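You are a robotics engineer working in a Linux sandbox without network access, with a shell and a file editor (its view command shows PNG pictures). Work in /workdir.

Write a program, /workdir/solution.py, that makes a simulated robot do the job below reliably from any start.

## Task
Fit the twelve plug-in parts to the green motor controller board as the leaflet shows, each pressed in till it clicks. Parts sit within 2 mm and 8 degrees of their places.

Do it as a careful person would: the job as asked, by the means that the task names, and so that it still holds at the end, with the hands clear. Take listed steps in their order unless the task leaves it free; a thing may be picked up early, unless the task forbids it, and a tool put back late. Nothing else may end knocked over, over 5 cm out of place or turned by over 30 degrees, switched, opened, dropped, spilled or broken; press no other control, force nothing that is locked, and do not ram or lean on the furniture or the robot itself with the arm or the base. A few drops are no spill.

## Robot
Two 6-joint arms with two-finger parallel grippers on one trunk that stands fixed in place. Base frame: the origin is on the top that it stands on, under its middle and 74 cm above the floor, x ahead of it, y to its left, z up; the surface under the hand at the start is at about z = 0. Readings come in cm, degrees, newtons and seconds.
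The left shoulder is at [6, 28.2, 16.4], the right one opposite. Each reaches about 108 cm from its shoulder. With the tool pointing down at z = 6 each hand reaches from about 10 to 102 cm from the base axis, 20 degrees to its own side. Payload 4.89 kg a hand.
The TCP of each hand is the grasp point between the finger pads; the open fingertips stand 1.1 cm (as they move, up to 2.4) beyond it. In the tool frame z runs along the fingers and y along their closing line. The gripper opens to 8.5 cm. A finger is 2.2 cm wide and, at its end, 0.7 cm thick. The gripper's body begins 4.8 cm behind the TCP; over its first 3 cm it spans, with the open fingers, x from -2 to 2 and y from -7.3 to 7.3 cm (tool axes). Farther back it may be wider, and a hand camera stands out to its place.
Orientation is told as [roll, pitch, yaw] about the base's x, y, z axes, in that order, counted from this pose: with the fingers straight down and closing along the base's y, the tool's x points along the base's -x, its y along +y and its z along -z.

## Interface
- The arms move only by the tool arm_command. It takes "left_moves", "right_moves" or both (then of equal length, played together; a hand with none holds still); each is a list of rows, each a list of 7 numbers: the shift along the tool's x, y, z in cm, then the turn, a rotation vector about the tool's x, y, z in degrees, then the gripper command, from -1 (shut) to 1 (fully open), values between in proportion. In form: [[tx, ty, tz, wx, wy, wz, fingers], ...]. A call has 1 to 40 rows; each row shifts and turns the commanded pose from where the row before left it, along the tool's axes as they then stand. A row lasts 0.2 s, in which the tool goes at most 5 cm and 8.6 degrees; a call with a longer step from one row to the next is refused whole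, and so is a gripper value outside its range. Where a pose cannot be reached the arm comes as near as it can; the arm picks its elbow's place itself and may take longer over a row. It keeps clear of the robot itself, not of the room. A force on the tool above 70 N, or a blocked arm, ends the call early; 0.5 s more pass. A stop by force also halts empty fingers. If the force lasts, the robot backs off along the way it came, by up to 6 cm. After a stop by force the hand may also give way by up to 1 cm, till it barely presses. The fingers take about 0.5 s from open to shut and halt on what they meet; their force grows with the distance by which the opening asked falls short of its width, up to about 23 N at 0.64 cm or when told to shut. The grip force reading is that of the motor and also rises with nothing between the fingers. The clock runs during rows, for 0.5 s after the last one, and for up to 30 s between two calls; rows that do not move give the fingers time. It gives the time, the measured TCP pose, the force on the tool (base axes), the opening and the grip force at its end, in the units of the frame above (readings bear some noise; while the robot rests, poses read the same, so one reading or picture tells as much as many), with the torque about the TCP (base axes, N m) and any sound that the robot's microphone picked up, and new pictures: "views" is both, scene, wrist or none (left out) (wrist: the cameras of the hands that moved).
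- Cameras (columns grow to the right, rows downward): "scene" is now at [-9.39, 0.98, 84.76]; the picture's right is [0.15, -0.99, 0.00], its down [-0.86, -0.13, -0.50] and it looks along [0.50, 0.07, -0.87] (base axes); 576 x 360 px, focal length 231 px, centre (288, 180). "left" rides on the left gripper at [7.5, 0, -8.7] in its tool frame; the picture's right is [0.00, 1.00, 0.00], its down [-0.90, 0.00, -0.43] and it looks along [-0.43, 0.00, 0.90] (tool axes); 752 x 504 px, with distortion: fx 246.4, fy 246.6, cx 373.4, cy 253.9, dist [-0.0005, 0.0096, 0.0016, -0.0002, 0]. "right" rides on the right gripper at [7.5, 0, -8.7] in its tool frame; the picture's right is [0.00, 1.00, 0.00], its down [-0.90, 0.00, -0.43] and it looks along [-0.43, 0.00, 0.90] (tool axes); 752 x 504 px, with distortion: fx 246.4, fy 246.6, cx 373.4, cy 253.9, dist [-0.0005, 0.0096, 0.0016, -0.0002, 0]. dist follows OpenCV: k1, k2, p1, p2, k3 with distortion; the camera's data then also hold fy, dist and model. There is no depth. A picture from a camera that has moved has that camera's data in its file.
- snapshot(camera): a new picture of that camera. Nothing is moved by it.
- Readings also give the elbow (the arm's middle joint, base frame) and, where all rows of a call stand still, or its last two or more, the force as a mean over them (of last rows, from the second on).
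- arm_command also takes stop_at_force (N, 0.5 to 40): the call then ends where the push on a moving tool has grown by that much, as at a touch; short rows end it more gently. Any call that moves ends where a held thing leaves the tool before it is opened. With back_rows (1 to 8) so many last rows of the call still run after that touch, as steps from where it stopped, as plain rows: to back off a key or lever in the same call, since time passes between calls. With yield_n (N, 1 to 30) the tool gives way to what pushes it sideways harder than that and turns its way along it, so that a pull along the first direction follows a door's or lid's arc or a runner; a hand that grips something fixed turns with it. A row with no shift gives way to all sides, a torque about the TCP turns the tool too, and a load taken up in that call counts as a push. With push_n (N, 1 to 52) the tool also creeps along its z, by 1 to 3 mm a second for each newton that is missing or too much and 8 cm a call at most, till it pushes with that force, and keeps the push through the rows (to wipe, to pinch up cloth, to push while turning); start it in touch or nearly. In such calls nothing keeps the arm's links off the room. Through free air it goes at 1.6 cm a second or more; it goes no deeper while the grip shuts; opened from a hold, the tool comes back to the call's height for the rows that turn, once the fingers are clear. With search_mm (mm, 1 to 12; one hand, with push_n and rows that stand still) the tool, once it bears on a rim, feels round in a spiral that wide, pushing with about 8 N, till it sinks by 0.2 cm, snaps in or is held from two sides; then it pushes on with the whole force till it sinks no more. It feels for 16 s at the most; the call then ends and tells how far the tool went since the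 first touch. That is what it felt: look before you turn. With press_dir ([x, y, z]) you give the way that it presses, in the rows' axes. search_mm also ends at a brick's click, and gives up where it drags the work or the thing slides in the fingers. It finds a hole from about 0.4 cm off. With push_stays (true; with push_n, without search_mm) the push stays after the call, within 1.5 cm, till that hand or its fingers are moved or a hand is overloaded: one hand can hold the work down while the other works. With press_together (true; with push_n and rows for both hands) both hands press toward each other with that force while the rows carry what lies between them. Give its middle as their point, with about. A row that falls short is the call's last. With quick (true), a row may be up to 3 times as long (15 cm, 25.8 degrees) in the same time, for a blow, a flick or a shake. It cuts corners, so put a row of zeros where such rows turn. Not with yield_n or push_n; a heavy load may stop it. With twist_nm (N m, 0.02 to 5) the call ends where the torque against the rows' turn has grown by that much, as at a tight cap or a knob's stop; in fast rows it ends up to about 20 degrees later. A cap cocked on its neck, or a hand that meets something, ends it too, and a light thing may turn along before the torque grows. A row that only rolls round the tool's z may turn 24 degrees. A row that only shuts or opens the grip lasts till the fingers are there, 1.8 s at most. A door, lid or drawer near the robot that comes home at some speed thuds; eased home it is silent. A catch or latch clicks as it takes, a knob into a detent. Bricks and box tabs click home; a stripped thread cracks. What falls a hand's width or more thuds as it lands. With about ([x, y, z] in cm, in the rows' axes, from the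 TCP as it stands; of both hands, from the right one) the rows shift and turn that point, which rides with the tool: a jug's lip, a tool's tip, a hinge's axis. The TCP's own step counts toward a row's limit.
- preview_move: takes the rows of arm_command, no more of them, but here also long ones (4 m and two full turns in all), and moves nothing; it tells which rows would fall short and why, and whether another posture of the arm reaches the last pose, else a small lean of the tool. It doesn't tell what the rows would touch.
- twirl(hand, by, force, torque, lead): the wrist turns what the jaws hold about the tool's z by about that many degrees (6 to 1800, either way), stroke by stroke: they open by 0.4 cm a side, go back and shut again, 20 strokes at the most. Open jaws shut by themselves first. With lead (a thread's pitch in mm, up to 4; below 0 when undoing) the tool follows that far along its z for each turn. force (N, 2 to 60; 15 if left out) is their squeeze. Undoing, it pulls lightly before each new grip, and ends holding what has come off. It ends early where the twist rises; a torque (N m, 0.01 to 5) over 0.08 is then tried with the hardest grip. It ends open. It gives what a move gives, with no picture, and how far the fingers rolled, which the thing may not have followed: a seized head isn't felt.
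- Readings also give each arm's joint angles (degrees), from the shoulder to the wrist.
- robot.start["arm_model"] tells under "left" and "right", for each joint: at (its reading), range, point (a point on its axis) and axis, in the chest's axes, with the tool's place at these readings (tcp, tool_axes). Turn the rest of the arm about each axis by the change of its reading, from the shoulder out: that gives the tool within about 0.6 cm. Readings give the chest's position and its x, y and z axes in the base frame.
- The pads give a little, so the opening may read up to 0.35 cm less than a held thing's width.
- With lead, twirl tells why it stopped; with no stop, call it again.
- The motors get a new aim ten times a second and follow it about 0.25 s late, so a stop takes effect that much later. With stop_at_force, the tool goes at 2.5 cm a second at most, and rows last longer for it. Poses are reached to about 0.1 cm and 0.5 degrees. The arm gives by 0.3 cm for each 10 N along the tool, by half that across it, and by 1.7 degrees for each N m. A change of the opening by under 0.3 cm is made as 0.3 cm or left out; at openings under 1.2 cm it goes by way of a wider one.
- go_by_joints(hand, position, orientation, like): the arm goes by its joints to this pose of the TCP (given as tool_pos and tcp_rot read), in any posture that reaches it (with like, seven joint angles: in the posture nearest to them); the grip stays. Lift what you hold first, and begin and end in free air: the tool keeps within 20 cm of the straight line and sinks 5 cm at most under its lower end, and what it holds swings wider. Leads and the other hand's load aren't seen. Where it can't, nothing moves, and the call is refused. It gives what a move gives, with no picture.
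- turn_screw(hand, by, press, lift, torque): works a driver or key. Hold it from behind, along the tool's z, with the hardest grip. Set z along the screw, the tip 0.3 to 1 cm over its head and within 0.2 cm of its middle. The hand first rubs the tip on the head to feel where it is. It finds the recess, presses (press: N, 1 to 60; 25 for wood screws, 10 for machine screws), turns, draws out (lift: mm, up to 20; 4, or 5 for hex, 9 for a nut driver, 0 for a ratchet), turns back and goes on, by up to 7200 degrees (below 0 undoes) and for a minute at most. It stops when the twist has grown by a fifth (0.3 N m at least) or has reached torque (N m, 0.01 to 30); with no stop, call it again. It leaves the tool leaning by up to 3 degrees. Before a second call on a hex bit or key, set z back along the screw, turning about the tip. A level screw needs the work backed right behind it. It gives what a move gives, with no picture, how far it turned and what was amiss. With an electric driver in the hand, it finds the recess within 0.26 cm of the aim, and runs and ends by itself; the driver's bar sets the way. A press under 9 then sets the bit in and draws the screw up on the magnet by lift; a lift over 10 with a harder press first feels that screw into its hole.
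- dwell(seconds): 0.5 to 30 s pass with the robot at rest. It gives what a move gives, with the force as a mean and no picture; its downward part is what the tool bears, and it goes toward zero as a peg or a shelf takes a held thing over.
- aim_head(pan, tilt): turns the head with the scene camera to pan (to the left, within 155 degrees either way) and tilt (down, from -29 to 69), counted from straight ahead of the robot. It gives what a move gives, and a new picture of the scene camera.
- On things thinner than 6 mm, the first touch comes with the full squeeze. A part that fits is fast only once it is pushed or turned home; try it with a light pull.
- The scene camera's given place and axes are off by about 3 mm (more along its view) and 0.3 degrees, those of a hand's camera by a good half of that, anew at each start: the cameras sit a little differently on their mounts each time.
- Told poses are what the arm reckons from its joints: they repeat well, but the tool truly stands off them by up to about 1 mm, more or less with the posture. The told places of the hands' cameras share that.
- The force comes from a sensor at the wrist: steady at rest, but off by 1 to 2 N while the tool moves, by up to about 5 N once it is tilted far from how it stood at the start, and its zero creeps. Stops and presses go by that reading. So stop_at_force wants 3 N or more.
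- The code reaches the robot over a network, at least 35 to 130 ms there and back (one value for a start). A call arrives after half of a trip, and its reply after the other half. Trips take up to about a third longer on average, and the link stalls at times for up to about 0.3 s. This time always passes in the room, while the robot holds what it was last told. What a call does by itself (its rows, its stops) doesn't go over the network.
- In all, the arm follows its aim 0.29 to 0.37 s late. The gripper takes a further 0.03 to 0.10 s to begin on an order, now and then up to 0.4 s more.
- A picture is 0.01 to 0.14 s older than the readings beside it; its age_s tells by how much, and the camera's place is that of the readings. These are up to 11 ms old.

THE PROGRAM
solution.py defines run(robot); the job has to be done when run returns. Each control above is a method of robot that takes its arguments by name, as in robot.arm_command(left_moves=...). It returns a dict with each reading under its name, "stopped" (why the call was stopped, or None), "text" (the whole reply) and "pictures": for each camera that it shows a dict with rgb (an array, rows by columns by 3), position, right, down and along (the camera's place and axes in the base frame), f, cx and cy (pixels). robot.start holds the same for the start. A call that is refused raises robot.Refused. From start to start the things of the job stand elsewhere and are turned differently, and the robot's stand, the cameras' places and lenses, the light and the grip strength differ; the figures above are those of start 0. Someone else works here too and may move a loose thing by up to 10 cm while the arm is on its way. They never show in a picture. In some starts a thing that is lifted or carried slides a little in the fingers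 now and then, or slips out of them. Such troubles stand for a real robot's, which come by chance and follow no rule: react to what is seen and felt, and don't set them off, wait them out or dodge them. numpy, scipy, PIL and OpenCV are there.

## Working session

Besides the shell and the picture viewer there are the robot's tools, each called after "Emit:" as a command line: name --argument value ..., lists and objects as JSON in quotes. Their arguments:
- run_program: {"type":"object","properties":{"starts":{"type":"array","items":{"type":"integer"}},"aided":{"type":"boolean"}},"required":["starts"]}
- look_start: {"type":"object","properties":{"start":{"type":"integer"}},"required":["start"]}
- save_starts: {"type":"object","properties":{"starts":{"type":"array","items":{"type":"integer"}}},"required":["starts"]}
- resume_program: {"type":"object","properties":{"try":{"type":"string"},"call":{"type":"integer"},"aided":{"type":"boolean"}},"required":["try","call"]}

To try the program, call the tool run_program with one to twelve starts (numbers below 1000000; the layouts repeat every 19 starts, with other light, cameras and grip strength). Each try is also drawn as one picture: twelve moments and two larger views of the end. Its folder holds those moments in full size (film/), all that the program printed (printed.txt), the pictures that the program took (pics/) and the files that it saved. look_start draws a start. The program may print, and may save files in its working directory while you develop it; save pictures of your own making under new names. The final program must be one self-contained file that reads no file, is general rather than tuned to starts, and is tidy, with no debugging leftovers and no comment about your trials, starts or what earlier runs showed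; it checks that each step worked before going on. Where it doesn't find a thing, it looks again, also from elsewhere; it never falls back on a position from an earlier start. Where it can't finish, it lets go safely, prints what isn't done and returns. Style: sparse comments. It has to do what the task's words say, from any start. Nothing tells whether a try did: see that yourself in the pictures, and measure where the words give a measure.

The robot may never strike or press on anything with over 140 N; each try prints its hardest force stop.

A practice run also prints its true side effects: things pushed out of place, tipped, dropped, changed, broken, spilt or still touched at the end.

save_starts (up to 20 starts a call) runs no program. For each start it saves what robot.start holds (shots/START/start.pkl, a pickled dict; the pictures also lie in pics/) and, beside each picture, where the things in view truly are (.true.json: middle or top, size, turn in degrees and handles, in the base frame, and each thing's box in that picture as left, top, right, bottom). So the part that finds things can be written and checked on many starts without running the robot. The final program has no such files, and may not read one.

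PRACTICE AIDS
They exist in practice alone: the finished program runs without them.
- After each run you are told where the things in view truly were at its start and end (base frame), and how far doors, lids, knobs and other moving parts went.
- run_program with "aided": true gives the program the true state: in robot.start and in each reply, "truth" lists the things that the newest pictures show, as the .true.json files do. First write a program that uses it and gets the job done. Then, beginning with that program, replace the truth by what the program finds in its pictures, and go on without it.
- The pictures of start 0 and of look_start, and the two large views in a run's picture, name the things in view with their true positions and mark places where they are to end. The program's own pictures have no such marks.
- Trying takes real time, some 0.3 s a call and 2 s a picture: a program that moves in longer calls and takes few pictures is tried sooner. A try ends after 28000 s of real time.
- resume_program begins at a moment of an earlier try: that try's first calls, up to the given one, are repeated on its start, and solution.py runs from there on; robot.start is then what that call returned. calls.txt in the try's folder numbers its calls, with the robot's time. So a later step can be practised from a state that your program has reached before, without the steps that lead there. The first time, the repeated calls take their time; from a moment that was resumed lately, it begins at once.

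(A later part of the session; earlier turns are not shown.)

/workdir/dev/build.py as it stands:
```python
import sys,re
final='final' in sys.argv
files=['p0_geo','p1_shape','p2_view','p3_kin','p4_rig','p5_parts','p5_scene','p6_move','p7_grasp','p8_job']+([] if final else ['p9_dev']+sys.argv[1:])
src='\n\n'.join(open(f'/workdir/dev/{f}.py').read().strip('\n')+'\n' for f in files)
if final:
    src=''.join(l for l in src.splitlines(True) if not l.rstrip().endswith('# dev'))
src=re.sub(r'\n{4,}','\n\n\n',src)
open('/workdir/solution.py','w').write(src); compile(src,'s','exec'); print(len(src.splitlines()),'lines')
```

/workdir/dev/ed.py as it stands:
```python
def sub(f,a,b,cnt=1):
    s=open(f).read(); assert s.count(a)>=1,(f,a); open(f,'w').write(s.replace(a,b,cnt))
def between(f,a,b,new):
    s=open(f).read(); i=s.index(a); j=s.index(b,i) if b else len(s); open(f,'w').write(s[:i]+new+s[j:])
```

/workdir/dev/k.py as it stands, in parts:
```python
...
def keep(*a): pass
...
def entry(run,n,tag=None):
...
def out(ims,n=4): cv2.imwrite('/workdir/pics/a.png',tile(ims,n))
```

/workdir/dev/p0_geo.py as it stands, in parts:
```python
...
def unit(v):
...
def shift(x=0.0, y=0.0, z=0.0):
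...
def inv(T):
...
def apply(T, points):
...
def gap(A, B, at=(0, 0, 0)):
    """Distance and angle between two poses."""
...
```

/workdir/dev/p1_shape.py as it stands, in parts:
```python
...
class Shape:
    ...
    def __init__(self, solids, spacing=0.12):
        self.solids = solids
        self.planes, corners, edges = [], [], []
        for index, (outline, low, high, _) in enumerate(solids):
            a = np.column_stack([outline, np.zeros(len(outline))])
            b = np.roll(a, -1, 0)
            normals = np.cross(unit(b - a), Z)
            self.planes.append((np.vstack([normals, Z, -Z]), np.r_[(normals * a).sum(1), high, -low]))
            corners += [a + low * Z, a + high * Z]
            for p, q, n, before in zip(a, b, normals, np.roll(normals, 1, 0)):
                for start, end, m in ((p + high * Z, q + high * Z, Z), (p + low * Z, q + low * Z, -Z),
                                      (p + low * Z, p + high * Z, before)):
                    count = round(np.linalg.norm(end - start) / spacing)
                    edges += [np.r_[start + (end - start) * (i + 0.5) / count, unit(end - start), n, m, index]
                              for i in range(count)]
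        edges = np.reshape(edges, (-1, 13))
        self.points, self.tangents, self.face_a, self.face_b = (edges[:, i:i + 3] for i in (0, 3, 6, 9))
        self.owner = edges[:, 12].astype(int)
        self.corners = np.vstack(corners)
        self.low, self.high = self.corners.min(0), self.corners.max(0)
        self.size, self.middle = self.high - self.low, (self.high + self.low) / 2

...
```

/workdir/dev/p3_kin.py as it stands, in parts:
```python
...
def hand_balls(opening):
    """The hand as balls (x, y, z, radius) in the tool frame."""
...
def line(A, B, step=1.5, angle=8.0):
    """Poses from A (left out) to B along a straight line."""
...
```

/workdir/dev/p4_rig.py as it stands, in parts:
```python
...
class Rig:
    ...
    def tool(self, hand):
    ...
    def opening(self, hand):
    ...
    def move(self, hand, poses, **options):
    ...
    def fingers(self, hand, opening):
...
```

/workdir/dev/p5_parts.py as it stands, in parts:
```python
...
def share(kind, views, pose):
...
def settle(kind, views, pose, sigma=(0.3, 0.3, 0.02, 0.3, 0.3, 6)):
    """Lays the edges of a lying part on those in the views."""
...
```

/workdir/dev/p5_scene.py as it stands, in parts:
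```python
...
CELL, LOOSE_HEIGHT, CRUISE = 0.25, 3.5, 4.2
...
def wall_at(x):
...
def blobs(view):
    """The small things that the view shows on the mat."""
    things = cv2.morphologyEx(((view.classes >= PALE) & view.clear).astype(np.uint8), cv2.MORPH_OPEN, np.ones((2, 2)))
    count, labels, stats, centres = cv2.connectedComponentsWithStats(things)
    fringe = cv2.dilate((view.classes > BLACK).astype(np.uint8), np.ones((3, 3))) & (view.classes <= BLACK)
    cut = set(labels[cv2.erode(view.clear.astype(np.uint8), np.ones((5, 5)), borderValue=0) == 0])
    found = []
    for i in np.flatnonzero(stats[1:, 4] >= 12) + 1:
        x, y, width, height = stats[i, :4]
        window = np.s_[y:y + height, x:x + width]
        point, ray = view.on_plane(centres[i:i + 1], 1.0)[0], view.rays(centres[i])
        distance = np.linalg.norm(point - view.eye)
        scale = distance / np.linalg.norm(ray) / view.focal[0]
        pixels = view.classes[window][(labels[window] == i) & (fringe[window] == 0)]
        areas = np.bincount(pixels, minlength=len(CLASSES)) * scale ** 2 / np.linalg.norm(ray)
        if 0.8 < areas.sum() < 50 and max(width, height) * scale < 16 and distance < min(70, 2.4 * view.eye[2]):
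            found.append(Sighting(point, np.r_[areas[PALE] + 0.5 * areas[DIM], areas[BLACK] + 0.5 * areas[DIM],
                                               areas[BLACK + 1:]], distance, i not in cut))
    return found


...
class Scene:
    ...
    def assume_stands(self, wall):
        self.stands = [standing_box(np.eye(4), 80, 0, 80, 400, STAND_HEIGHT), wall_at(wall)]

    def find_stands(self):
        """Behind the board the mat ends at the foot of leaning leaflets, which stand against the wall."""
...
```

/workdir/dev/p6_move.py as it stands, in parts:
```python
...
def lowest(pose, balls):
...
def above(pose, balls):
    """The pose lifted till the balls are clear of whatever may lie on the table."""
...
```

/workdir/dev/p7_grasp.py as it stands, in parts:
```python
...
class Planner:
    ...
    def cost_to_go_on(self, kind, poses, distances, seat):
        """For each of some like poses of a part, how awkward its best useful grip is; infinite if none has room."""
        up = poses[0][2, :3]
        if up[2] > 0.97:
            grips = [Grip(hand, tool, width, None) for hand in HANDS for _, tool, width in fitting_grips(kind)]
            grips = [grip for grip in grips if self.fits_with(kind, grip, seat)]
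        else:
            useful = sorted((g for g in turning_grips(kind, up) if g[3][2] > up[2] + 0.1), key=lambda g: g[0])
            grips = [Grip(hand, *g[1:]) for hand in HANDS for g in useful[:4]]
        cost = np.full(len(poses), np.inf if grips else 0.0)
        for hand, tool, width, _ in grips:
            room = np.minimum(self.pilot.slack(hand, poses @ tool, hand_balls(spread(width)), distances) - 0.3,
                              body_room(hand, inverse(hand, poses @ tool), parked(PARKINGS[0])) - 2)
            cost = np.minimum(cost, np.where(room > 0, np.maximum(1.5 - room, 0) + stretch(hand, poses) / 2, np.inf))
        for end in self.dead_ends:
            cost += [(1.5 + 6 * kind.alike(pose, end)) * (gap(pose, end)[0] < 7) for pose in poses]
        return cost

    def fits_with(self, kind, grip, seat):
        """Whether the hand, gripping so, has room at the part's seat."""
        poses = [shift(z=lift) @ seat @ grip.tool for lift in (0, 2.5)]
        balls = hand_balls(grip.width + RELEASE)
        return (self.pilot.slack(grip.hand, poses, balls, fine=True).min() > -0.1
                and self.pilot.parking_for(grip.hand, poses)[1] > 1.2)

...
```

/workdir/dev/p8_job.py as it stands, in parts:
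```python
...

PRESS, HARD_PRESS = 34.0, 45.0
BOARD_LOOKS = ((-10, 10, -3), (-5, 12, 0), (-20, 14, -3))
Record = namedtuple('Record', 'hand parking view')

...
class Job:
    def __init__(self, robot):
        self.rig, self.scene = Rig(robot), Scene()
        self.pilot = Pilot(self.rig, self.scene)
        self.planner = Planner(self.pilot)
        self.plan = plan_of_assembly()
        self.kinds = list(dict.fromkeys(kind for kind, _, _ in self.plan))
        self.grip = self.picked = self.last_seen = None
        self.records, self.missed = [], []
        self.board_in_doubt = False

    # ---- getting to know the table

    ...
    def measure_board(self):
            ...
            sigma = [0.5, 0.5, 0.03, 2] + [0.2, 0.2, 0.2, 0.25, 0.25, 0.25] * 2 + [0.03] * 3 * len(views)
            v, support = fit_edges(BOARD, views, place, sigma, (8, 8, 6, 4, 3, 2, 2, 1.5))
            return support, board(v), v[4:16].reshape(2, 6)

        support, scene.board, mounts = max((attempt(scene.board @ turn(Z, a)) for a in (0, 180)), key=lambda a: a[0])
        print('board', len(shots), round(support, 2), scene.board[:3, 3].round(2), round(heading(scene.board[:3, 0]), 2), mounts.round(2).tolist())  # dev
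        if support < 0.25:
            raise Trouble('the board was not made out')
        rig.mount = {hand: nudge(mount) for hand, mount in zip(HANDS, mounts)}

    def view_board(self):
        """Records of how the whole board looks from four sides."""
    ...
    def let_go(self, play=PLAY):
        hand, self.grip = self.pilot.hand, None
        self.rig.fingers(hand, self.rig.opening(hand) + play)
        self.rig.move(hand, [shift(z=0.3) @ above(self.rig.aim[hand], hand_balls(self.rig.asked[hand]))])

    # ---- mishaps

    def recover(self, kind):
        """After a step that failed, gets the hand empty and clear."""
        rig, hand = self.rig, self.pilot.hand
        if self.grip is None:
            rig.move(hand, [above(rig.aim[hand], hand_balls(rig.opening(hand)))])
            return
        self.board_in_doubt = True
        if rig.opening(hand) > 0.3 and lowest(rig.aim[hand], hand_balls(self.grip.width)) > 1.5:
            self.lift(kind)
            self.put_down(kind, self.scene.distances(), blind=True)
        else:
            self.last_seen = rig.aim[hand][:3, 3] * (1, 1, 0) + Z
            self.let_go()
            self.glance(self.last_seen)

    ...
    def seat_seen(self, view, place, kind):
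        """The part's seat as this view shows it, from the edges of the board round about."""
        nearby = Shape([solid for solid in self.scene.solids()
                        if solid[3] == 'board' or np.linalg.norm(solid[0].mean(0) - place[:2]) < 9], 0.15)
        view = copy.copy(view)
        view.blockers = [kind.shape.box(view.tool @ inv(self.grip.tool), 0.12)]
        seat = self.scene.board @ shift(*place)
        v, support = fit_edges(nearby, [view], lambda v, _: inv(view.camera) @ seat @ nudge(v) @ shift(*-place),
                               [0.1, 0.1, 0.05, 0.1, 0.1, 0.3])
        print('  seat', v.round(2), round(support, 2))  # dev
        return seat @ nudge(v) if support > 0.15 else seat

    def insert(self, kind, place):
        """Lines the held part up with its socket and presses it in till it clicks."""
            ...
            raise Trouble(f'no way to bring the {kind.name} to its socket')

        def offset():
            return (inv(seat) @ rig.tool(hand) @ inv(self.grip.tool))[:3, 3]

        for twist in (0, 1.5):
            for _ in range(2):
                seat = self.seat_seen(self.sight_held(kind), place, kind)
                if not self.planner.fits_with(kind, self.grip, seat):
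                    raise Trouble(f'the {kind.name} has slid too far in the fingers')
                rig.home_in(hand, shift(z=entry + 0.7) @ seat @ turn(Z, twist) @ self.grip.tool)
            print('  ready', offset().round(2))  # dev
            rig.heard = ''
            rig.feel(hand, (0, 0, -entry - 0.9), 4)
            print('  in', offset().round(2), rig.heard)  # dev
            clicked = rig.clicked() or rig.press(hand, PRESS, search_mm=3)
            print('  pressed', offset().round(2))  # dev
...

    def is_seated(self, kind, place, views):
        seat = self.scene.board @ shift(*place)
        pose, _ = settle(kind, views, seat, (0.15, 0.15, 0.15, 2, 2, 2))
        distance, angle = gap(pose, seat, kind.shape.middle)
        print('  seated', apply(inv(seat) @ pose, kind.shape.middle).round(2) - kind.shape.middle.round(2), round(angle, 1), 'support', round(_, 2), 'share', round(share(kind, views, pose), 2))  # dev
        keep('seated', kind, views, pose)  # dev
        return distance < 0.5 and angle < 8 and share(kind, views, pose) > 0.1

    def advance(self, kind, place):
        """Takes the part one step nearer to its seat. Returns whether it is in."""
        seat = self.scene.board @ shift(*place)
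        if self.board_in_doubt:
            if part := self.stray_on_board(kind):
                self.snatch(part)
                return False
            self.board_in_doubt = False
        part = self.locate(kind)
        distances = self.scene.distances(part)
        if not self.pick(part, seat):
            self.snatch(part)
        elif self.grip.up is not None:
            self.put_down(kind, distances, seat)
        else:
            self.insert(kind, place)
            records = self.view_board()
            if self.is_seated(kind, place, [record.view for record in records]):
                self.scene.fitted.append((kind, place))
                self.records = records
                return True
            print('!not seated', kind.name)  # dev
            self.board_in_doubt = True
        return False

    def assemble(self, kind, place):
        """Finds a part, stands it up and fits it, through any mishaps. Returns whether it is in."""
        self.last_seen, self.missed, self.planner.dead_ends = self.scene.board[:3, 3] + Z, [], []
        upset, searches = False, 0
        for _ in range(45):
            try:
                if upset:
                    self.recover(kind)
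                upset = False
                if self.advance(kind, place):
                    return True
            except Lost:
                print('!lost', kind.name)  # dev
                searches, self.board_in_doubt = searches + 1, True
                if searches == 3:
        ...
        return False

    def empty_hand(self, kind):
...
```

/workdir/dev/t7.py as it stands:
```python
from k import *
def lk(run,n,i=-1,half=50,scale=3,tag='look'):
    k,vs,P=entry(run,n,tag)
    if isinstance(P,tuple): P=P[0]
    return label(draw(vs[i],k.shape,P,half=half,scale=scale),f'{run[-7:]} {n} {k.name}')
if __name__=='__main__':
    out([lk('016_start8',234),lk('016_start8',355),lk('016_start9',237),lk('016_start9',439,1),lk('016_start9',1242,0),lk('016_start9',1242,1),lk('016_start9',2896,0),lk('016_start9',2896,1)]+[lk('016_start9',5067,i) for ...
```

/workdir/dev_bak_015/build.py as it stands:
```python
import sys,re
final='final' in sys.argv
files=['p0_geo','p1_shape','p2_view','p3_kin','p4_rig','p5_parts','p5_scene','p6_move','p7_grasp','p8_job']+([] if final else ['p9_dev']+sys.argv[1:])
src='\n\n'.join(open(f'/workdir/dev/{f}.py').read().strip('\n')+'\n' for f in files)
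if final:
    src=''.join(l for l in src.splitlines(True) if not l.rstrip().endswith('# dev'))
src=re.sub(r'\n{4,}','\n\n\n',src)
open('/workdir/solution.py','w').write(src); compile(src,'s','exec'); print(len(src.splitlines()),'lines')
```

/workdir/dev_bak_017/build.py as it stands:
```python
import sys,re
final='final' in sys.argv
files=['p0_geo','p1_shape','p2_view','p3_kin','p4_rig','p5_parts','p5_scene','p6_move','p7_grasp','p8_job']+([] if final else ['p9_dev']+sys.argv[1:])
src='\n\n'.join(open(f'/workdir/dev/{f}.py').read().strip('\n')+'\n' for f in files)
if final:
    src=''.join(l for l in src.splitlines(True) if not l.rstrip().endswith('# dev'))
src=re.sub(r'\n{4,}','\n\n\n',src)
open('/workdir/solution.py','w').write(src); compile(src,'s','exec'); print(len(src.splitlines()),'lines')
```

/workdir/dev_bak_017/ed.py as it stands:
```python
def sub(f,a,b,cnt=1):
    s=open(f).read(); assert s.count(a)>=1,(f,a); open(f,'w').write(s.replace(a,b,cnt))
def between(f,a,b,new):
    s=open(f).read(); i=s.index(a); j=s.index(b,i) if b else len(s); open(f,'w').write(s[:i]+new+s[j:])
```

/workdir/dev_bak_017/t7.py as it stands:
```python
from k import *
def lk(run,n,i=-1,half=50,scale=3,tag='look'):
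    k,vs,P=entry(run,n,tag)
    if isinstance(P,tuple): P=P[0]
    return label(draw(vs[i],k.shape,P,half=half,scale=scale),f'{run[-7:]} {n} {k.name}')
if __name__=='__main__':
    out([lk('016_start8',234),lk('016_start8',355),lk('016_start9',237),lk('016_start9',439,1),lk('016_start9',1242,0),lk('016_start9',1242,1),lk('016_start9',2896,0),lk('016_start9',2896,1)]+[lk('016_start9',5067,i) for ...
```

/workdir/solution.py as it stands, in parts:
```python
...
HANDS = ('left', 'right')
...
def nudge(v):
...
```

```bash
cd /workdir/dev; cat > e1.py <<'E'
from ed import *
sub('p8_job.py',"rig.mount = {hand: nudge(mount) for hand, mount in zip(HANDS, mounts)}","rig.mount = {hand: rig.mount[hand] @ nudge(mount) for hand, mount in zip(HANDS, mounts)}")
sub('p5_scene.py',"""STAND_HEIGHT), wall_at(wall)]
""","""STAND_HEIGHT), wall_at(wall)]
        self.stands_seen = False
""")
E
python e1.py; cat > lint.py <<'E'
import ast,re,collections
src=open('/workdir/solution.py').read(); tree=ast.parse(src)
words=collections.Counter(re.findall(r'[A-Za-z_]\w*',src))
for n in ast.walk(tree):
    if isinstance(n,(ast.FunctionDef,ast.ClassDef)) and words[n.name]<2 and not n.name.startswith('__') and n.name!='run': print('unused def',n.name)
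    if isinstance(n,(ast.Import,ast.ImportFrom)):
        for a in n.names:
            if words[a.asname or a.name]<2: print('unused import',a.name)
    if isinstance(n,ast.FunctionDef):
        st={x.id for x in ast.walk(n) if isinstance(x,ast.Name) and isinstance(x.ctx,ast.Store)}|{a.arg for a in n.args.args}
        ld={x.id for x in ast.walk(n) if isinstance(x,ast.Name) and isinstance(x.ctx,ast.Load)}
        u=st-ld-{'_','self'}
        if u: print('unused in',n.name,u)
    if isinstance(n,ast.Attribute) and isinstance(n.ctx,ast.Store) and words[n.attr]<2: print('unused attr',n.attr)
for n in tree.body:
    if isinstance(n,ast.Assign):
        for x in ast.walk(n):
            if isinstance(x,ast.Name) and isinstance(x.ctx,ast.Store) and words[x.id]<2: print('unused global',x.id)
for i,l in enumerate(src.splitlines(),1):
    if len(l)>120 or l!=l.rstrip(): print('line',i)
    if 'print(' in l or l.lstrip().startswith('#') or '  # ' in l: print(i,l.strip()[:130])
E
python build.py final; python lint.py
```

```text
1908 lines
unused in blobs {'count'}
unused in fits_with {'kind'}
unused attr owner
18 # ---------------------------------------------------------------- poses
88 # ---------------------------------------------------------------- solid models
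173 # ---------------------------------------------------------------- pictures
301 # ---------------------------------------------------------------- colours
303 # Colours are log(R/G) and log(B/G), counted from those of the mat nearby. NEUTRAL is where grey lies then.
354 # ---------------------------------------------------------------- the arms' geometry
512 # ---------------------------------------------------------------- the robot
645 # ---------------------------------------------------------------- the board and its parts
745 # ---------------------------------------------------------------- finding a part's pose
895 # ---------------------------------------------------------------- what is known of the table
1103 # ---------------------------------------------------------------- getting about
1253 # ---------------------------------------------------------------- grips and places
1256 # tool: its pose in the part's frame. up: the part's direction that is to point up when it is put down; None: fit it.
1469 # ---------------------------------------------------------------- the job
1491 # ---- getting to know the table
1559 # ---- finding a part
1625 # ---- holding a part
1734 # ---- mishaps
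1787 # ---- fitting a part
1898 print(f'While surveying the table, {trouble}.')
1900 print('Nothing is fitted.')
1908 print('Not fitted: ' + ', '.join(left) if left else 'All twelve parts are fitted.')
```

```bash
cd /workdir/dev; grep -n "owner" *.py | grep -v "^p1_shape" | head -3; cat > e1.py <<'E'
from ed import *
import re
sub('p5_scene.py',"count, labels, stats, centres = cv2","_, labels, stats, centres = cv2")
sub('p7_grasp.py',"def fits_with(self, kind, grip, seat)","def fits_with(self, grip, seat)")
sub('p7_grasp.py',"fits_with(kind, grip, seat)","fits_with(grip, seat)",9)
sub('p8_job.py',"fits_with(kind, self.grip, seat)","fits_with(self.grip, seat)",9)
sub('p1_shape.py',"for index, (outline, low, high, _) in enumerate(solids):","for outline, low, high, _ in solids:")
sub('p1_shape.py',"unit(end - start), n, m, index]","unit(end - start), n, m]")
sub('p1_shape.py',"edges = np.reshape(edges, (-1, 13))\n","")
sub('p1_shape.py',"                self.points, self.tangents, self.face_a, self.face_b = (edges[:, i:i + 3] for i in (0, 3, 6, 9))\n        self.owner = edges[:, 12].astype(int)\n","        self.points, self.tangents, self.face_a, self.face_b = np.hsplit(np.reshape(edges, (-1, 12)), 4)\n")
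E
python e1.py; sed -n 17,40p p1_shape.py; python build.py final; python lint.py | grep unused; python build.py
```

```text
sol_014.py:122:        self.owner = edges[:, 12].astype(int)
    """A union of convex prisms with points along their edges."""

    def __init__(self, solids, spacing=0.12):
        self.solids = solids
        self.planes, corners, edges = [], [], []
        for outline, low, high, _ in solids:
            a = np.column_stack([outline, np.zeros(len(outline))])
            b = np.roll(a, -1, 0)
            normals = np.cross(unit(b - a), Z)
            self.planes.append((np.vstack([normals, Z, -Z]), np.r_[(normals * a).sum(1), high, -low]))
            corners += [a + low * Z, a + high * Z]
            for p, q, n, before in zip(a, b, normals, np.roll(normals, 1, 0)):
                for start, end, m in ((p + high * Z, q + high * Z, Z), (p + low * Z, q + low * Z, -Z),
                                      (p + low * Z, p + high * Z, before)):
                    count = round(np.linalg.norm(end - start) / spacing)
                    edges += [np.r_[start + (end - start) * (i + 0.5) / count, unit(end - start), n, m]
                              for i in range(count)]
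        self.points, self.tangents, self.face_a, self.face_b = np.hsplit(np.reshape(edges, (-1, 12)), 4)
        self.corners = np.vstack(corners)
        self.low, self.high = self.corners.min(0), self.corners.max(0)
        self.size, self.middle = self.high - self.low, (self.high + self.low) / 2

    def cast(self, origin, rays):
        """For each ray, how far along it the first solid lies, and which (-1 for none)."""
1906 lines
1986 lines
```

Emit:
run_program --starts '[14,15,16,17,18]'

```text
start 14: the program ran to its end; ended at 1782 s after 1209 calls; force stops 0; side effects: none; picture: runs/018_start14/film.png
truly, at the start (base frame, cm): green terminal block middle [20.3, -10.7, 0.7], turned -127.0 degrees; orange terminal block middle [17.7, 8.4, 0.7], turned 16.0 degrees; grey terminal block middle [47.9, 10.1, 0.7], turned 94.0 degrees; pink fuse middle [46.4, 30.0, 0.7], turned 155.0 degrees; yellow fuse middle [48.0, -28.9, 0.7], turned 79.0 degrees; white relay middle [19.9, 33.4, 1.1], turned -58.0 degrees; white relay middle [30.0, -32.9, 1.1], turned 109.0 degrees; purple motor driver middle [50.3, 15.5, 1.1], turned -168.0 degrees; purple motor driver middle [47.5, 21.0, 1.1], turned 83.0 degrees; blue processor module middle [20.6, 2.7, 0.8], turned -16.0 degrees; red display module middle [17.0, 23.8, 0.9], turned 30.0 degrees; black knob middle [46.1, -21.8, 0.9], turned -163.0 degrees; leaflet middle [63.8, -4.2, 13.3], turned -89.0 degrees; orange grip cover middle [47.8, -67.0, 1.0], turned -93.0 degrees
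truly, at the end (base frame, cm): green terminal block middle [43.4, 7.8, 3.5], turned -90.0 degrees; orange terminal block middle [43.4, 3.0, 3.5], turned -90.0 degrees; grey terminal block middle [43.4, -1.0, 3.5], turned -90.0 degrees; pink fuse middle [43.4, -5.2, 3.5], turned 90.0 degrees; yellow fuse middle [43.4, -9.0, 3.5], turned -90.0 degrees; white relay middle [38.6, -9.0, 4.1], turned -90.0 degrees; white relay middle [38.6, -4.6, 4.1], turned -90.0 degrees; purple motor driver middle [38.6, 9.0, 3.5], turned -90.0 degrees; purple motor driver middle [38.6, 5.0, 3.5], turned -90.0 degrees; blue processor module middle [38.4, 0.4, 3.2], turned -90.0 degrees; red display module middle [33.2, 5.6, 3.3], turned -90.0 degrees; black knob middle [33.0, -3.4, 3.9], turned -153.0 degrees
1209 All twelve parts are fitted.

start 15: the program ran to its end; ended at 1959 s after 1180 calls; force stops 0; side effects: none; picture: runs/018_start15/film.png
truly, at the start (base frame, cm): green terminal block middle [40.8, -20.3, 0.7], turned 28.0 degrees; orange terminal block middle [35.6, 37.7, 0.7], turned 103.0 degrees; pink fuse middle [47.4, 28.6, 0.7], turned -99.0 degrees; white relay middle [13.3, 17.2, 1.1], turned 11.0 degrees; white relay middle [11.3, -14.2, 1.1], turned 162.0 degrees; purple motor driver middle [10.6, -0.4, 1.1], turned 106.0 degrees; purple motor driver middle [19.0, 29.2, 1.1], turned 30.0 degrees; blue processor module middle [28.6, -27.8, 0.8], turned 140.0 degrees; red display module middle [13.4, 8.0, 0.9], turned -119.0 degrees; black knob middle [40.2, -13.6, 0.9], turned -143.0 degrees; leaflet middle [58.0, -1.8, 13.3], turned -90.0 degrees; orange grip cover middle [42.8, -62.0, 1.0], turned -93.0 degrees
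truly, at the end (base frame, cm): green terminal block middle [38.4, 12.8, 3.5], turned -89.0 degrees; orange terminal block middle [38.4, 8.0, 3.5], turned -90.0 degrees; grey terminal block middle [38.4, 4.0, 3.5], turned -90.0 degrees; pink fuse middle [38.4, -0.2, 3.5], turned 90.0 degrees; yellow fuse middle [38.4, -4.0, 3.5], turned 90.0 degrees; white relay middle [33.6, 0.4, 4.1], turned 90.0 degrees; white relay middle [33.6, -4.0, 4.1], turned 90.0 degrees; purple motor driver middle [33.6, 10.0, 3.5], turned -90.0 degrees; purple motor driver middle [33.6, 14.0, 3.5], turned -90.0 degrees; blue processor module middle [33.4, 5.4, 3.2], turned -90.0 degrees; red display module middle [28.2, 10.6, 3.3], turned -90.0 degrees; black knob middle [28.0, 1.6, 3.9], turned -132.0 degrees; teal lithium cell middle [23.8, -60.8, 1.3], turned -90.0 degrees; teal lithium cell middle [23.8, -65.2, 1.3], turned -90.0 degrees; orange grip cover middle [42.8, -62.0, 1.0], turned -93.0 degrees; cream cell rest middle [23.8, -63.0, 0.5], turned -90.0 degrees
truly, parts that move: brown mailer right inner wall turns from 90 (shut) to 0 (open) degrees: -0 at the start, -0 to -0 on the way, -0 at the end
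353 !the right arm stopped: stopped in row 17 (right hand): the held t | 1180 All twelve parts are fitted.

start 16: the program ran to its end; ended at 1657 s after 1078 calls; force stops 0; side effects: none; picture: runs/018_start16/film.png
truly, at the start (base frame, cm): green terminal block middle [30.8, -22.3, 0.7], turned 13.0 degrees; orange terminal block middle [25.4, 23.9, 0.7], turned -65.0 degrees; grey terminal block middle [39.2, 19.8, 0.7], turned -5.0 degrees; yellow fuse middle [37.0, -16.2, 0.7], turned -93.0 degrees; white relay middle [13.8, 23.6, 1.1], turned -5.0 degrees; white relay middle [42.5, -21.1, 1.1], turned 90.0 degrees; purple motor driver middle [48.2, 9.7, 1.1], turned -48.0 degrees; purple motor driver middle [33.9, 30.2, 1.1], turned 118.0 degrees; red display module middle [20.8, -0.2, 0.9], turned -166.0 degrees; black knob middle [50.6, -25.1, 0.9], turned -77.0 degrees; leaflet middle [63.3, 9.6, 13.3], turned -92.0 degrees; orange grip cover middle [47.8, -67.0, 1.0], turned -93.0 degrees; green main board middle [47.8, -78.0, 0.4], turned -86.0 degrees; white key board middle [36.8, -79.5, 1.3], turned -93.0 degrees
truly, at the end (base frame, cm): green terminal block middle [43.4, 7.8, 3.5], turned -90.0 degrees; orange terminal block middle [43.4, 3.0, 3.5], turned -90.0 degrees; grey terminal block middle [43.4, -1.0, 3.5], turned -90.0 degrees; pink fuse middle [43.4, -5.2, 3.5], turned -90.0 degrees; yellow fuse middle [43.4, -9.0, 3.5], turned 90.0 degrees; white relay middle [38.6, -9.0, 4.1], turned 90.0 degrees; white relay middle [38.6, -4.6, 4.1], turned 90.0 degrees; purple motor driver middle [38.6, 5.0, 3.5], turned -90.0 degrees; purple motor driver middle [38.6, 9.0, 3.5], turned -90.0 degrees; blue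 processor module middle [38.4, 0.4, 3.2], turned -90.0 degrees; red display module middle [33.2, 5.6, 3.3], turned -90.0 degrees; black knob middle [33.0, -3.4, 3.9], turned -89.0 degrees
truly, parts that move: brown mailer right inner wall turns from 90 (shut) to 0 (open) degrees: -0 at the start, -0 to -0 on the way, -0 at the end
661 !the motor driver has moved | 1078 All twelve parts are fitted.

start 17: the program ran to its end; ended at 2580 s after 1681 calls; force stops 0; side effects: none; picture: runs/018_start17/film.png
truly, at the start (base frame, cm): green terminal block middle [22.9, 9.0, 0.7], turned 15.0 degrees; orange terminal block middle [49.3, 33.4, 0.7], turned -46.0 degrees; grey terminal block middle [48.4, 26.1, 0.7], turned -101.0 degrees; pink fuse middle [36.0, 26.8, 0.7], turned -116.0 degrees; yellow fuse middle [44.8, -15.2, 0.7], turned -75.0 degrees; white relay middle [14.6, 10.8, 1.1], turned 131.0 degrees; white relay middle [30.8, -15.7, 1.1], turned 154.0 degrees; purple motor driver middle [22.2, 18.5, 1.1], turned -103.0 degrees; purple motor driver middle [43.2, 27.4, 1.1], turned 74.0 degrees; blue processor module middle [49.1, -22.1, 0.8], turned 172.0 degrees; red display module middle [19.2, 25.4, 0.9], turned 175.0 degrees; black knob middle [40.2, -8.5, 0.9], turned -64.0 degrees; leaflet middle [64.2, 7.6, 13.3], turned -89.0 degrees
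truly, at the end (base frame, cm): green terminal block middle [43.4, 17.8, 3.5], turned -90.0 degrees; orange terminal block middle [43.4, 13.0, 3.5], turned -90.0 degrees; grey terminal block middle [43.4, 9.0, 3.5], turned -90.0 degrees; pink fuse middle [43.4, 4.8, 3.5], turned 90.0 degrees; yellow fuse middle [43.4, 1.0, 3.5], turned -90.0 degrees; white relay middle [38.6, 5.4, 4.1], turned 91.0 degrees; white relay middle [38.6, 1.0, 4.1], turned -90.0 degrees; purple motor driver middle [38.6, 15.0, 3.5], turned -90.0 degrees; purple motor driver middle [38.6, 19.0, 3.5], turned -90.0 degrees; blue processor module middle [38.4, 10.4, 3.2], turned -90.0 degrees; red display module middle [33.2, 15.6, 3.3], turned -90.0 degrees; black knob middle [33.0, 6.6, 3.9], turned -60.0 degrees; teal lithium cell middle [28.8, -60.2, 1.3], turned -90.0 degrees; teal lithium cell middle [28.8, -55.8, 1.3], turned -90.0 degrees; cream cell rest middle [28.8, -58.0, 0.5], turned -90.0 degrees; white key board middle [36.8, -69.5, 1.3], turned -93.0 degrees
554 !the left arm stopped: stopped in row 4 (left hand): the held thin | 635 !the left arm stopped: stopped in row 10 (left hand): the held thi | 691 !the left arm stopped: stopped in row 7 (left hand): the held thin | 1136 !not seated relay | 1174 !the left arm stopped: stopped in row 3 (left hand): the held thi | 1204 !the fingers met something on the way down | 1363 !not seated relay | 1681 All twelve parts are fitted.

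start 18: the program ran to its end; ended at 1676 s after 1116 calls; force stops 0; side effects: none; picture: runs/018_start18/film.png
truly, at the start (base frame, cm): green terminal block middle [45.9, -11.6, 0.7], turned -178.0 degrees; orange terminal block middle [50.0, 27.4, 0.7], turned -11.0 degrees; grey terminal block middle [50.1, 12.9, 0.7], turned 110.0 degrees; yellow fuse middle [40.6, -9.6, 0.7], turned 111.0 degrees; white relay middle [19.0, 7.8, 1.1], turned 53.0 degrees; white relay middle [25.0, -8.1, 1.1], turned 130.0 degrees; purple motor driver middle [21.5, 16.7, 1.1], turned 126.0 degrees; purple motor driver middle [25.2, 4.3, 1.1], turned -26.0 degrees; blue processor module middle [24.3, -20.2, 0.8], turned 164.0 degrees; red display module middle [55.8, 35.6, 0.9], turned -7.0 degrees; black knob middle [52.5, -15.5, 0.9], turned -176.0 degrees; leaflet middle [64.6, 10.3, 13.3], turned -90.0 degrees; orange grip cover middle [47.8, -57.0, 1.0], turned -93.0 degrees
truly, at the end (base frame, cm): green terminal block middle [43.4, 17.8, 3.5], turned -90.0 degrees; orange terminal block middle [43.4, 13.0, 3.5], turned -89.0 degrees; grey terminal block middle [43.4, 9.0, 3.5], turned -90.0 degrees; pink fuse middle [43.4, 4.8, 3.5], turned 90.0 degrees; yellow fuse middle [43.4, 1.0, 3.5], turned 90.0 degrees; white relay middle [38.6, 1.0, 4.1], turned 91.0 degrees; white relay middle [38.6, 5.4, 4.2], turned -90.0 degrees; purple motor driver middle [38.6, 19.0, 3.5], turned -90.0 degrees; purple motor driver middle [38.6, 15.0, 3.5], turned -90.0 degrees; blue processor module middle [38.4, 10.4, 3.2], turned -90.0 degrees; red display module middle [33.2, 15.6, 3.3], turned -90.0 degrees; black knob middle [33.0, 6.6, 3.9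], turned 166.0 degrees; teal lithium cell middle [28.8, -60.2, 1.3], turned -90.0 degrees; teal lithium cell middle [28.8, -55.8, 1.3], turned -90.0 degrees; cream cell rest middle [28.8, -58.0, 0.5], turned -90.0 degrees; white key board middle [36.8, -69.5, 1.3], turned -93.0 degrees
1116 All twelve parts are fitted.
```

```bash
cd /workdir/runs; awk '$1>=1085 && $1<=1480' 018_start17/log.txt | grep -v "look " | cut -c1-190; echo; grep -n "relay\|display" 018_start18/log.txt
```

```text
1095   pick right tilt 0 w 2.11 to None share 0.46 support 0.47 gap [0.03 0.15]
1102   held [ 0.03  0.02  0.02 -0.11 -0.58  0.11] 0.5
1106   held [-0.09  0.01 -0.02 -0.07 -0.72  0.15] 0.44
1106   seat [ 0.01  0.03  0.02  0.   -0.04  0.03] 0.42
1112   held [-0.07  0.01 -0.01 -0.11 -0.78  0.14] 0.43
1112   seat [ 0.01  0.04  0.03 -0.02 -0.03  0.02] 0.39
1114   ready [-0.01 -0.02  1.29]
1115   in [0.01 0.01 0.1 ] 
1116    press: stopped in row 8 (right hand): it sank and bears again, or is held from two sides; the commanded pose is now the measured one [-0.4  0.2 -0.4] snap
1116   pressed [ 0.01 -0.01 -0.05]
1136   seated [-0.09 -0.01 -0.06] 2.1 support 0.22 share -0.16
1136 !not seated relay
1153   stray depth 1.27
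1153   stray [40.92  1.    3.62] up [-0.06 -0.99 -0.1 ] 1.22
1157   snatch left [40.9  1.   5.6] w 2.9 4.3 tilt 0 tip [ 0.  -0.  -0.4]
1161   snatched 2.85
1163    tug [-0.1  0.4 -0.3] 0.09
1165    tug [-0.1  0.5 -0.2] 0.27
1167    tug [ 0.   0.3 -0.4] 0.33
1169    tug [-0.7  0.5 -1.1] 0.52
1171    tug [-0.4  0.2 -0.8] 0.7
1173    tug [ 0.1  0.3 -0.3] 0.8
1174 !the left arm stopped: stopped in row 3 (left hand): the held thing left the tool; the commanded pose is now the measured one
1198   stray depth 1.2
1198   stray [40.86  0.58  3.71] up [ 0.05  0.99 -0.1 ] 1.19
1202   snatch left [40.2  0.6  5.4] w 2.9 4.3 tilt 0 tip [-0.6 -0.  -0.7]
1204 !the fingers met something on the way down
1223   stray depth 1.19
1223   stray [40.89  0.58  3.72] up [-0.02 -0.99 -0.11] 1.19
1227   snatch left [41.5  0.6  5.4] w 2.8 4.2 tilt 0 tip [ 0.7 -0.  -0.7]
1231   snatched 2.8
1233    tug [ 0.2 -0.1 -0.2] 0.09
1235    tug [ 0.  -0.8 -0.3] 0.28
1237    tug [ 0.2 -0.7 -0.9] 0.36
1239    tug [ 0.6 -0.1 -0.7] 0.56
1241    tug [ 0.2  0.5 -0.7] 0.73
1247   put [31.49 -9.42  1.57] tilt 0 dz 0.3
1267   stray depth 0.0
1285   pick right tilt 45 w 2.8 to [ 0. -0.  1.] share 0.81 support 0.56 gap [0.03 0.06]
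1292   held [-0.   -0.04  0.07  0.06  0.4  -0.08] 0.59
1297   held [-0.04 -0.01  0.03  0.04  1.79 -0.08] 0.4
1300   put [33.31 -9.39  1.68] tilt 47 dz 0.01
1318   pick right tilt 0 w 2.11 to None share 0.82 support 0.58 gap [0.05 0.11]
1325   held [-0.03  0.03 -0.01  0.02 -0.03 -0.05] 0.47
1329   held [ 0.02  0.04 -0.01  0.06 -0.26  0.04] 0.45
1329   seat [ 0.01  0.05  0.02 -0.   -0.05  0.01] 0.41
1333   held [-0.    0.    0.   -0.06 -0.27 -0.02] 0.41
1333   seat [ 0.03  0.03  0.01  0.02 -0.03 -0.01] 0.38
1341   ready [-0.02  0.    1.31]
1342   in [-0.02  0.    0.14] 
1343    press: stopped in row 8 (right hand): it sank and bears again, or is held from two sides; the commanded pose is now the measured one [-0.1  0.   0.3] snap
1343   pressed [-0.02 -0.03 -0.01]
1363   seated [-0.04 -0.04 -0.05] 1.0 support 0.23 share -0.16
1363 !not seated relay
1380   stray depth 1.29
1380   stray [40.89  0.98  3.61] up [ 0.06  0.99 -0.09] 1.19
1384   snatch left [40.9  1.   5.6] w 2.9 4.3 tilt 0 tip [ 0.  -0.  -0.4]
1388   snatched 2.8
1390    tug [-0.3  0.1 -1. ] 0.18
1392    tug [-0.4 -0.3 -0.5] 0.27
1394    tug [-0.1 -0.2 -0.7] 0.47
1396    tug [ 0.  -0.6 -1. ] 0.63
1398    tug [ 0.1 -0.2 -0.8] 0.71
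1404   put [23.39  1.01  1.37] tilt 0 dz 0.09
1424   stray depth 0.0
1439   pick left tilt 35 w 2.8 to [ 0. -0.  1.] share 0.85 support 0.75 gap [0.05 0.08]
1446   held [ 0.02  0.03  0.   -0.02  0.96  0.07] 0.6
1453   held [-0.05  0.09 -0.02  0.12  0.82  0.05] 0.51
1456   put [22.36  1.06  1.69] tilt 56 dz -0.21

157:780 relay 1161.9
177:872 relay 1289.6
197:959 display module 1416.8
```

```bash
cd /workdir/runs; sed -n 1116,1124p 018_start17/calls.txt; awk '$1>=850 && $1<=960' 018_start18/log.txt | grep -v "look " | cut -c1-190; cd ../dev; cat > t8.py <<'E'
from t7 import *
out([lk('018_start17',1136,i,60,2.5,'seated') for i in range(2)]+[lk('018_start18',n,0,60,2.5,'seated') for n in (872,959)],4)
k,vs,P=entry('018_start17',1136,'seated'); print(vs[0].tool.round(2), vs[0].hand)
k,vs,P=entry('018_start17',1112,'held'); print(vs[0].tool.round(2), vs[0].hand)
E
python t8.py
```

```text
1116 1692.5 s arm_command
1117 1693.9 s arm_command
1118 1694.8 s arm_command
1119 1695.0 s preview_move
1120 1700.9 s arm_command
1121 1701.0 s preview_move
1122 1706.1 s arm_command
1123 1707.2 s dwell
1124 1707.3 s snapshot
851   ready [ 0.03 -0.04  1.28]
852   in [0.07 0.01 0.59] 
853    press: stopped in row 8 (left hand): it sank and bears again, or is held from two sides; the commanded pose is now the measured one [0.5 0.6 0.1] snap
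853   pressed [-0.15 -0.    0.01]
872   seated [-0.14 -0.07  0.2 ] 0.4 support 0.58 share 0.69
872 relay 1289.6
887   pick left tilt 45 w 2.8 to [-0.  0.  1.] share 0.86 support 0.6 gap [0.11 0.03]
894   held [-0.03 -0.01 -0.04  0.1  -1.34 -0.17] 0.41
899   held [-0.11  0.04  0.01  0.07  1.7   0.01] 0.46
902   put [22.84  6.83  1.69] tilt 47 dz 0.03
920   pick left tilt 0 w 2.11 to None share 0.94 support 0.51 gap [0.05 0.07]
927   held [-0.   -0.06  0.   -0.09 -0.22 -0.13] 0.38
931   held [-0.   -0.03  0.01 -0.03 -0.22 -0.16] 0.4
931   seat [-0.06 -0.11  0.02 -0.09 -0.    0.04] 0.45
935   held [-0.   -0.04  0.01 -0.12 -0.39 -0.03] 0.36
935   seat [-0.07 -0.12  0.02 -0.09  0.01 -0.01] 0.42
937   ready [-0.04  0.01  1.26]
938   in [-0.04  0.08  0.4 ] 
939    press: stopped in row 8 (left hand): it sank and bears again, or is held from two sides; the commanded pose is now the measured one [-0.6 -0.8 -2.6] snap
939   pressed [0.04 0.09 0.01]
959   seated [-0.14 -0.11  0.08] 0.9 support 0.51 share 0.75
959 display module 1416.8
[[-0.75  0.64  0.14 35.67]
 [ 0.63  0.77 -0.11 11.89]
 [-0.18  0.   -0.98 12.09]
 [ 0.    0.    0.    1.  ]] left
[[-1.000e-02  1.000e+00 -0.000e+00  3.862e+01]
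 [ 1.000e+00  1.000e-02  2.000e-02  9.800e-01]
 [ 2.000e-02 -0.000e+00 -1.000e+00  7.600e+00]
 [ 0.000e+00  0.000e+00  0.000e+00  1.000e+00]] right
```

View /workdir/pics/a.png

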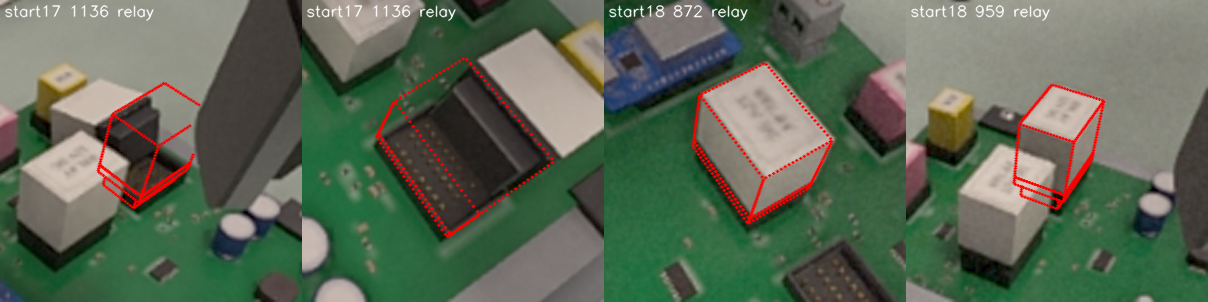

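```bash
cd /workdir/dev; cat > e1.py <<'E'
from ed import *
sub('p8_job.py',"""        hand, self.grip = self.pilot.hand, None
        self.rig.fingers(hand, self.rig.opening(hand) + play)
        self.rig.move(hand, [shift(z=0.3) @ above(self.rig.aim[hand], hand_balls(self.rig.asked[hand]))])
""","""        hand, self.grip = self.pilot.hand, None
        self.rig.fingers(hand, self.rig.opening(hand) + play)
        self.withdraw(hand)

    def withdraw(self, hand):
        \"\"\"Lifts the empty fingers straight up, clear of whatever may stand between them.\"\"\"
        pose = self.rig.aim[hand]
        height = lowest(pose, hand_balls(self.rig.opening(hand)))
        rise = np.clip(height + LOOSE_HEIGHT, CRUISE + 0.3, BOARD_CLEARANCE) - height
        if rise > 0:
            self.rig.move(hand, line(pose, shift(z=rise) @ pose))
""")
sub('p8_job.py',"""            rig.move(hand, [above(rig.aim[hand], hand_balls(rig.opening(hand)))])
            return
""","""            self.withdraw(hand)
            return
""")
sub('p8_job.py',"PRESS, HARD_PRESS = 34.0, 45.0\n","PRESS, HARD_PRESS = 34.0, 45.0\nBOARD_CLEARANCE = 7.0\n")
sub('p8_job.py',"""            self.insert(kind, place)
            records = self.view_board()
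            if self.is_seated(kind, place, [record.view for record in records]):
                self.scene.fitted.append((kind, place))
                self.records = records
                return True
            print('!not seated', kind.name)  # dev
            self.board_in_doubt = True
        return False
""","""            self.insert(kind, place)
            self.scene.fitted.append((kind, place))
        return False
""")
E
echo
```

```text
(no output)
```

```bash
cd /workdir/dev; cat >> e1.py <<'E'
sub('p8_job.py',"""            self.scene.fitted.append((kind, place))
        return False
""","""            self.scene.fitted.append((kind, place))
            self.unconfirmed = True
        return False
""")
sub('p8_job.py',"""        seat = self.scene.board @ shift(*place)
        if self.board_in_doubt:
""","""        seat = self.scene.board @ shift(*place)
        if self.unconfirmed:
            return self.confirm(kind, seat)
        if self.board_in_doubt:
""")
between('p8_job.py',"    def is_seated(","    def advance(",'''    def confirm(self, kind, seat):
        """Looks whether the part that was pressed in last stands in its seat."""
        records = self.view_board()
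        views = [record.view for record in records]
        pose, _ = settle(kind, views, seat, (0.15, 0.15, 0.15, 2, 2, 2))
        distance, angle = gap(pose, seat, kind.shape.middle)
        print('  seated', apply(inv(seat) @ pose, kind.shape.middle).round(2) - kind.shape.middle.round(2), round(angle, 1), 'support', round(_, 2), 'share', round(share(kind, views, pose), 2))  # dev
        keep('seated', kind, views, pose)  # dev
        self.unconfirmed = False
        if distance < 0.5 and angle < 8 and share(kind, views, pose) > 0.1:
            self.records = records
            return True
        print('!not seated', kind.name)  # dev
        self.scene.fitted.pop()
        self.board_in_doubt = True
        return False

''')
sub('p8_job.py',"        self.board_in_doubt = False\n\n    # ---- getting","        self.board_in_doubt = self.unconfirmed = False\n\n    # ---- getting")
sub('p8_job.py',"        self.board_in_doubt = False\n        self.empty_hand(kind)","        self.board_in_doubt = self.unconfirmed = False\n        self.empty_hand(kind)")
sub('p8_job.py',"for _ in range(45):","for _ in range(50):")
E
python e1.py; python build.py final; python lint.py | grep "unused\|^line"; python build.py; grep -n "let_go\|withdraw" p8_job.py; grep -B2 -A12 "has moved" ../runs/018_start16/log.txt | cut -c1-160;  awk '$1>=530 && $1<=760' ../runs/018_start17/log.txt | grep -v "look " | cut -c1-170
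```

```text
1921 lines
2001 lines
265:                self.let_go(PLAY + blind)
270:    def let_go(self, play=PLAY):
273:        self.withdraw(hand)
275:    def withdraw(self, hand):
289:            self.withdraw(hand)
297:            self.let_go()
332:            self.let_go(opening - rig.opening(hand))
383:                self.let_go(RELEASE)
457:                self.let_go()
654   look left [33.9 30.3  1.1] up [-0. -0.  1.] margin 3.6 [0.96, 0.95]
661   pick left tilt 0 w 1.6 to None share -0.98 support 0.02 gap [0.02 0.03]
661 !the motor driver has moved
667   look left [34.3 25.1  1. ] up [-0. -0.  1.] margin 1.8 [0.95]
671   look left [34.4 25.1  1.1] up [-0. -0.  1.] margin 5.4 [0.95, 0.95]
678   pick left tilt 0 w 1.6 to None share 0.93 support 0.5 gap [0.01 0.16]
685   held [ 0.06 -0.02  0.01 -0.02  0.03 -0.04] 0.34
689   held [ 0.17  0.03  0.02  0.04 -0.25  0.03] 0.19
689   seat [-0.02  0.04 -0.01 -0.    0.08  0.01] 0.56
693   held [ 0.03 -0.    0.01  0.04 -0.09 -0.03] 0.11
693   seat [ 0.    0.06 -0.   -0.03  0.09  0.01] 0.55
695   ready [-0.03  0.01  1.24]
696   in [ 0.02 -0.01  0.72] 
697    press: stopped in row 8 (left hand): it sank and bears again, or is held from two sides; the commanded pose is now the measured one [-0.1 -0.3  2.3] snap
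697   pressed [ 0.09 -0.15  0.18]
545   pick left tilt 45 w 1.51 to [ 0. -0.  1.] share 0.87 support 0.55 gap [0.04 0.11]
552   held [-0.01  0.06  0.01  0.14  0.06 -0.06] 0.4
554 !the left arm stopped: stopped in row 4 (left hand): the held thing left the tool; the commanded pose is now the measured one
578   stray depth 0.0
593   pick left tilt 45 w 1.51 to [ 0. -0.  1.] share 0.98 support 0.44 gap [0.04 0.11]
600   held [-0.    0.03  0.01  0.13  0.26 -0.09] 0.4
605   held [ 0.05  0.    0.03 -0.06 -0.97  0.08] 0.35
608   put [40.35 42.65  1.14] tilt 44 dz 0.05
626   pick left tilt 0 w 1.29 to None share 0.76 support 0.43 gap [0.01 0.21]
633   held [0.06 0.04 0.02 0.06 0.03 0.  ] 0.25
635 !the left arm stopped: stopped in row 10 (left hand): the held thing left the tool; the commanded pose is now the measured one
659   stray depth 0.0
682   pick left tilt 0 w 1.29 to None share 0.73 support 0.46 gap [0.04 0.58]
689   held [-0.03  0.04  0.01 -0.04 -1.56  0.07] 0.26
691 !the left arm stopped: stopped in row 7 (left hand): the held thing left the tool; the commanded pose is now the measured one
715   stray depth 0.0
730   pick left tilt 0 w 1.29 to None share 0.76 support 0.44 gap [0.03 0.72]
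737   held [ 0.01 -0.    0.01 -0.02 -1.46 -0.01] 0.25
741   held [ 0.   -0.04  0.01 -0.03 -1.33 -0.01] 0.31
741   seat [ 0.   -0.1   0.01 -0.01 -0.03 -0.03] 0.63
751   held [-0.01  0.04  0.    0.08 -1.1   0.01] 0.32
751   seat [ 0.01 -0.11  0.01 -0.04 -0.02 -0.03] 0.62
757   ready [-0.05 -0.04  1.3 ]
758   in [0.04 0.09 0.5 ] 
759    press: stopped in row 8 (left hand): it sank and bears again, or is held from two sides; the commanded pose is now the measured one [0.6 0.6 1.4] snap
759   pressed [-0.02  0.15  0.09]
```

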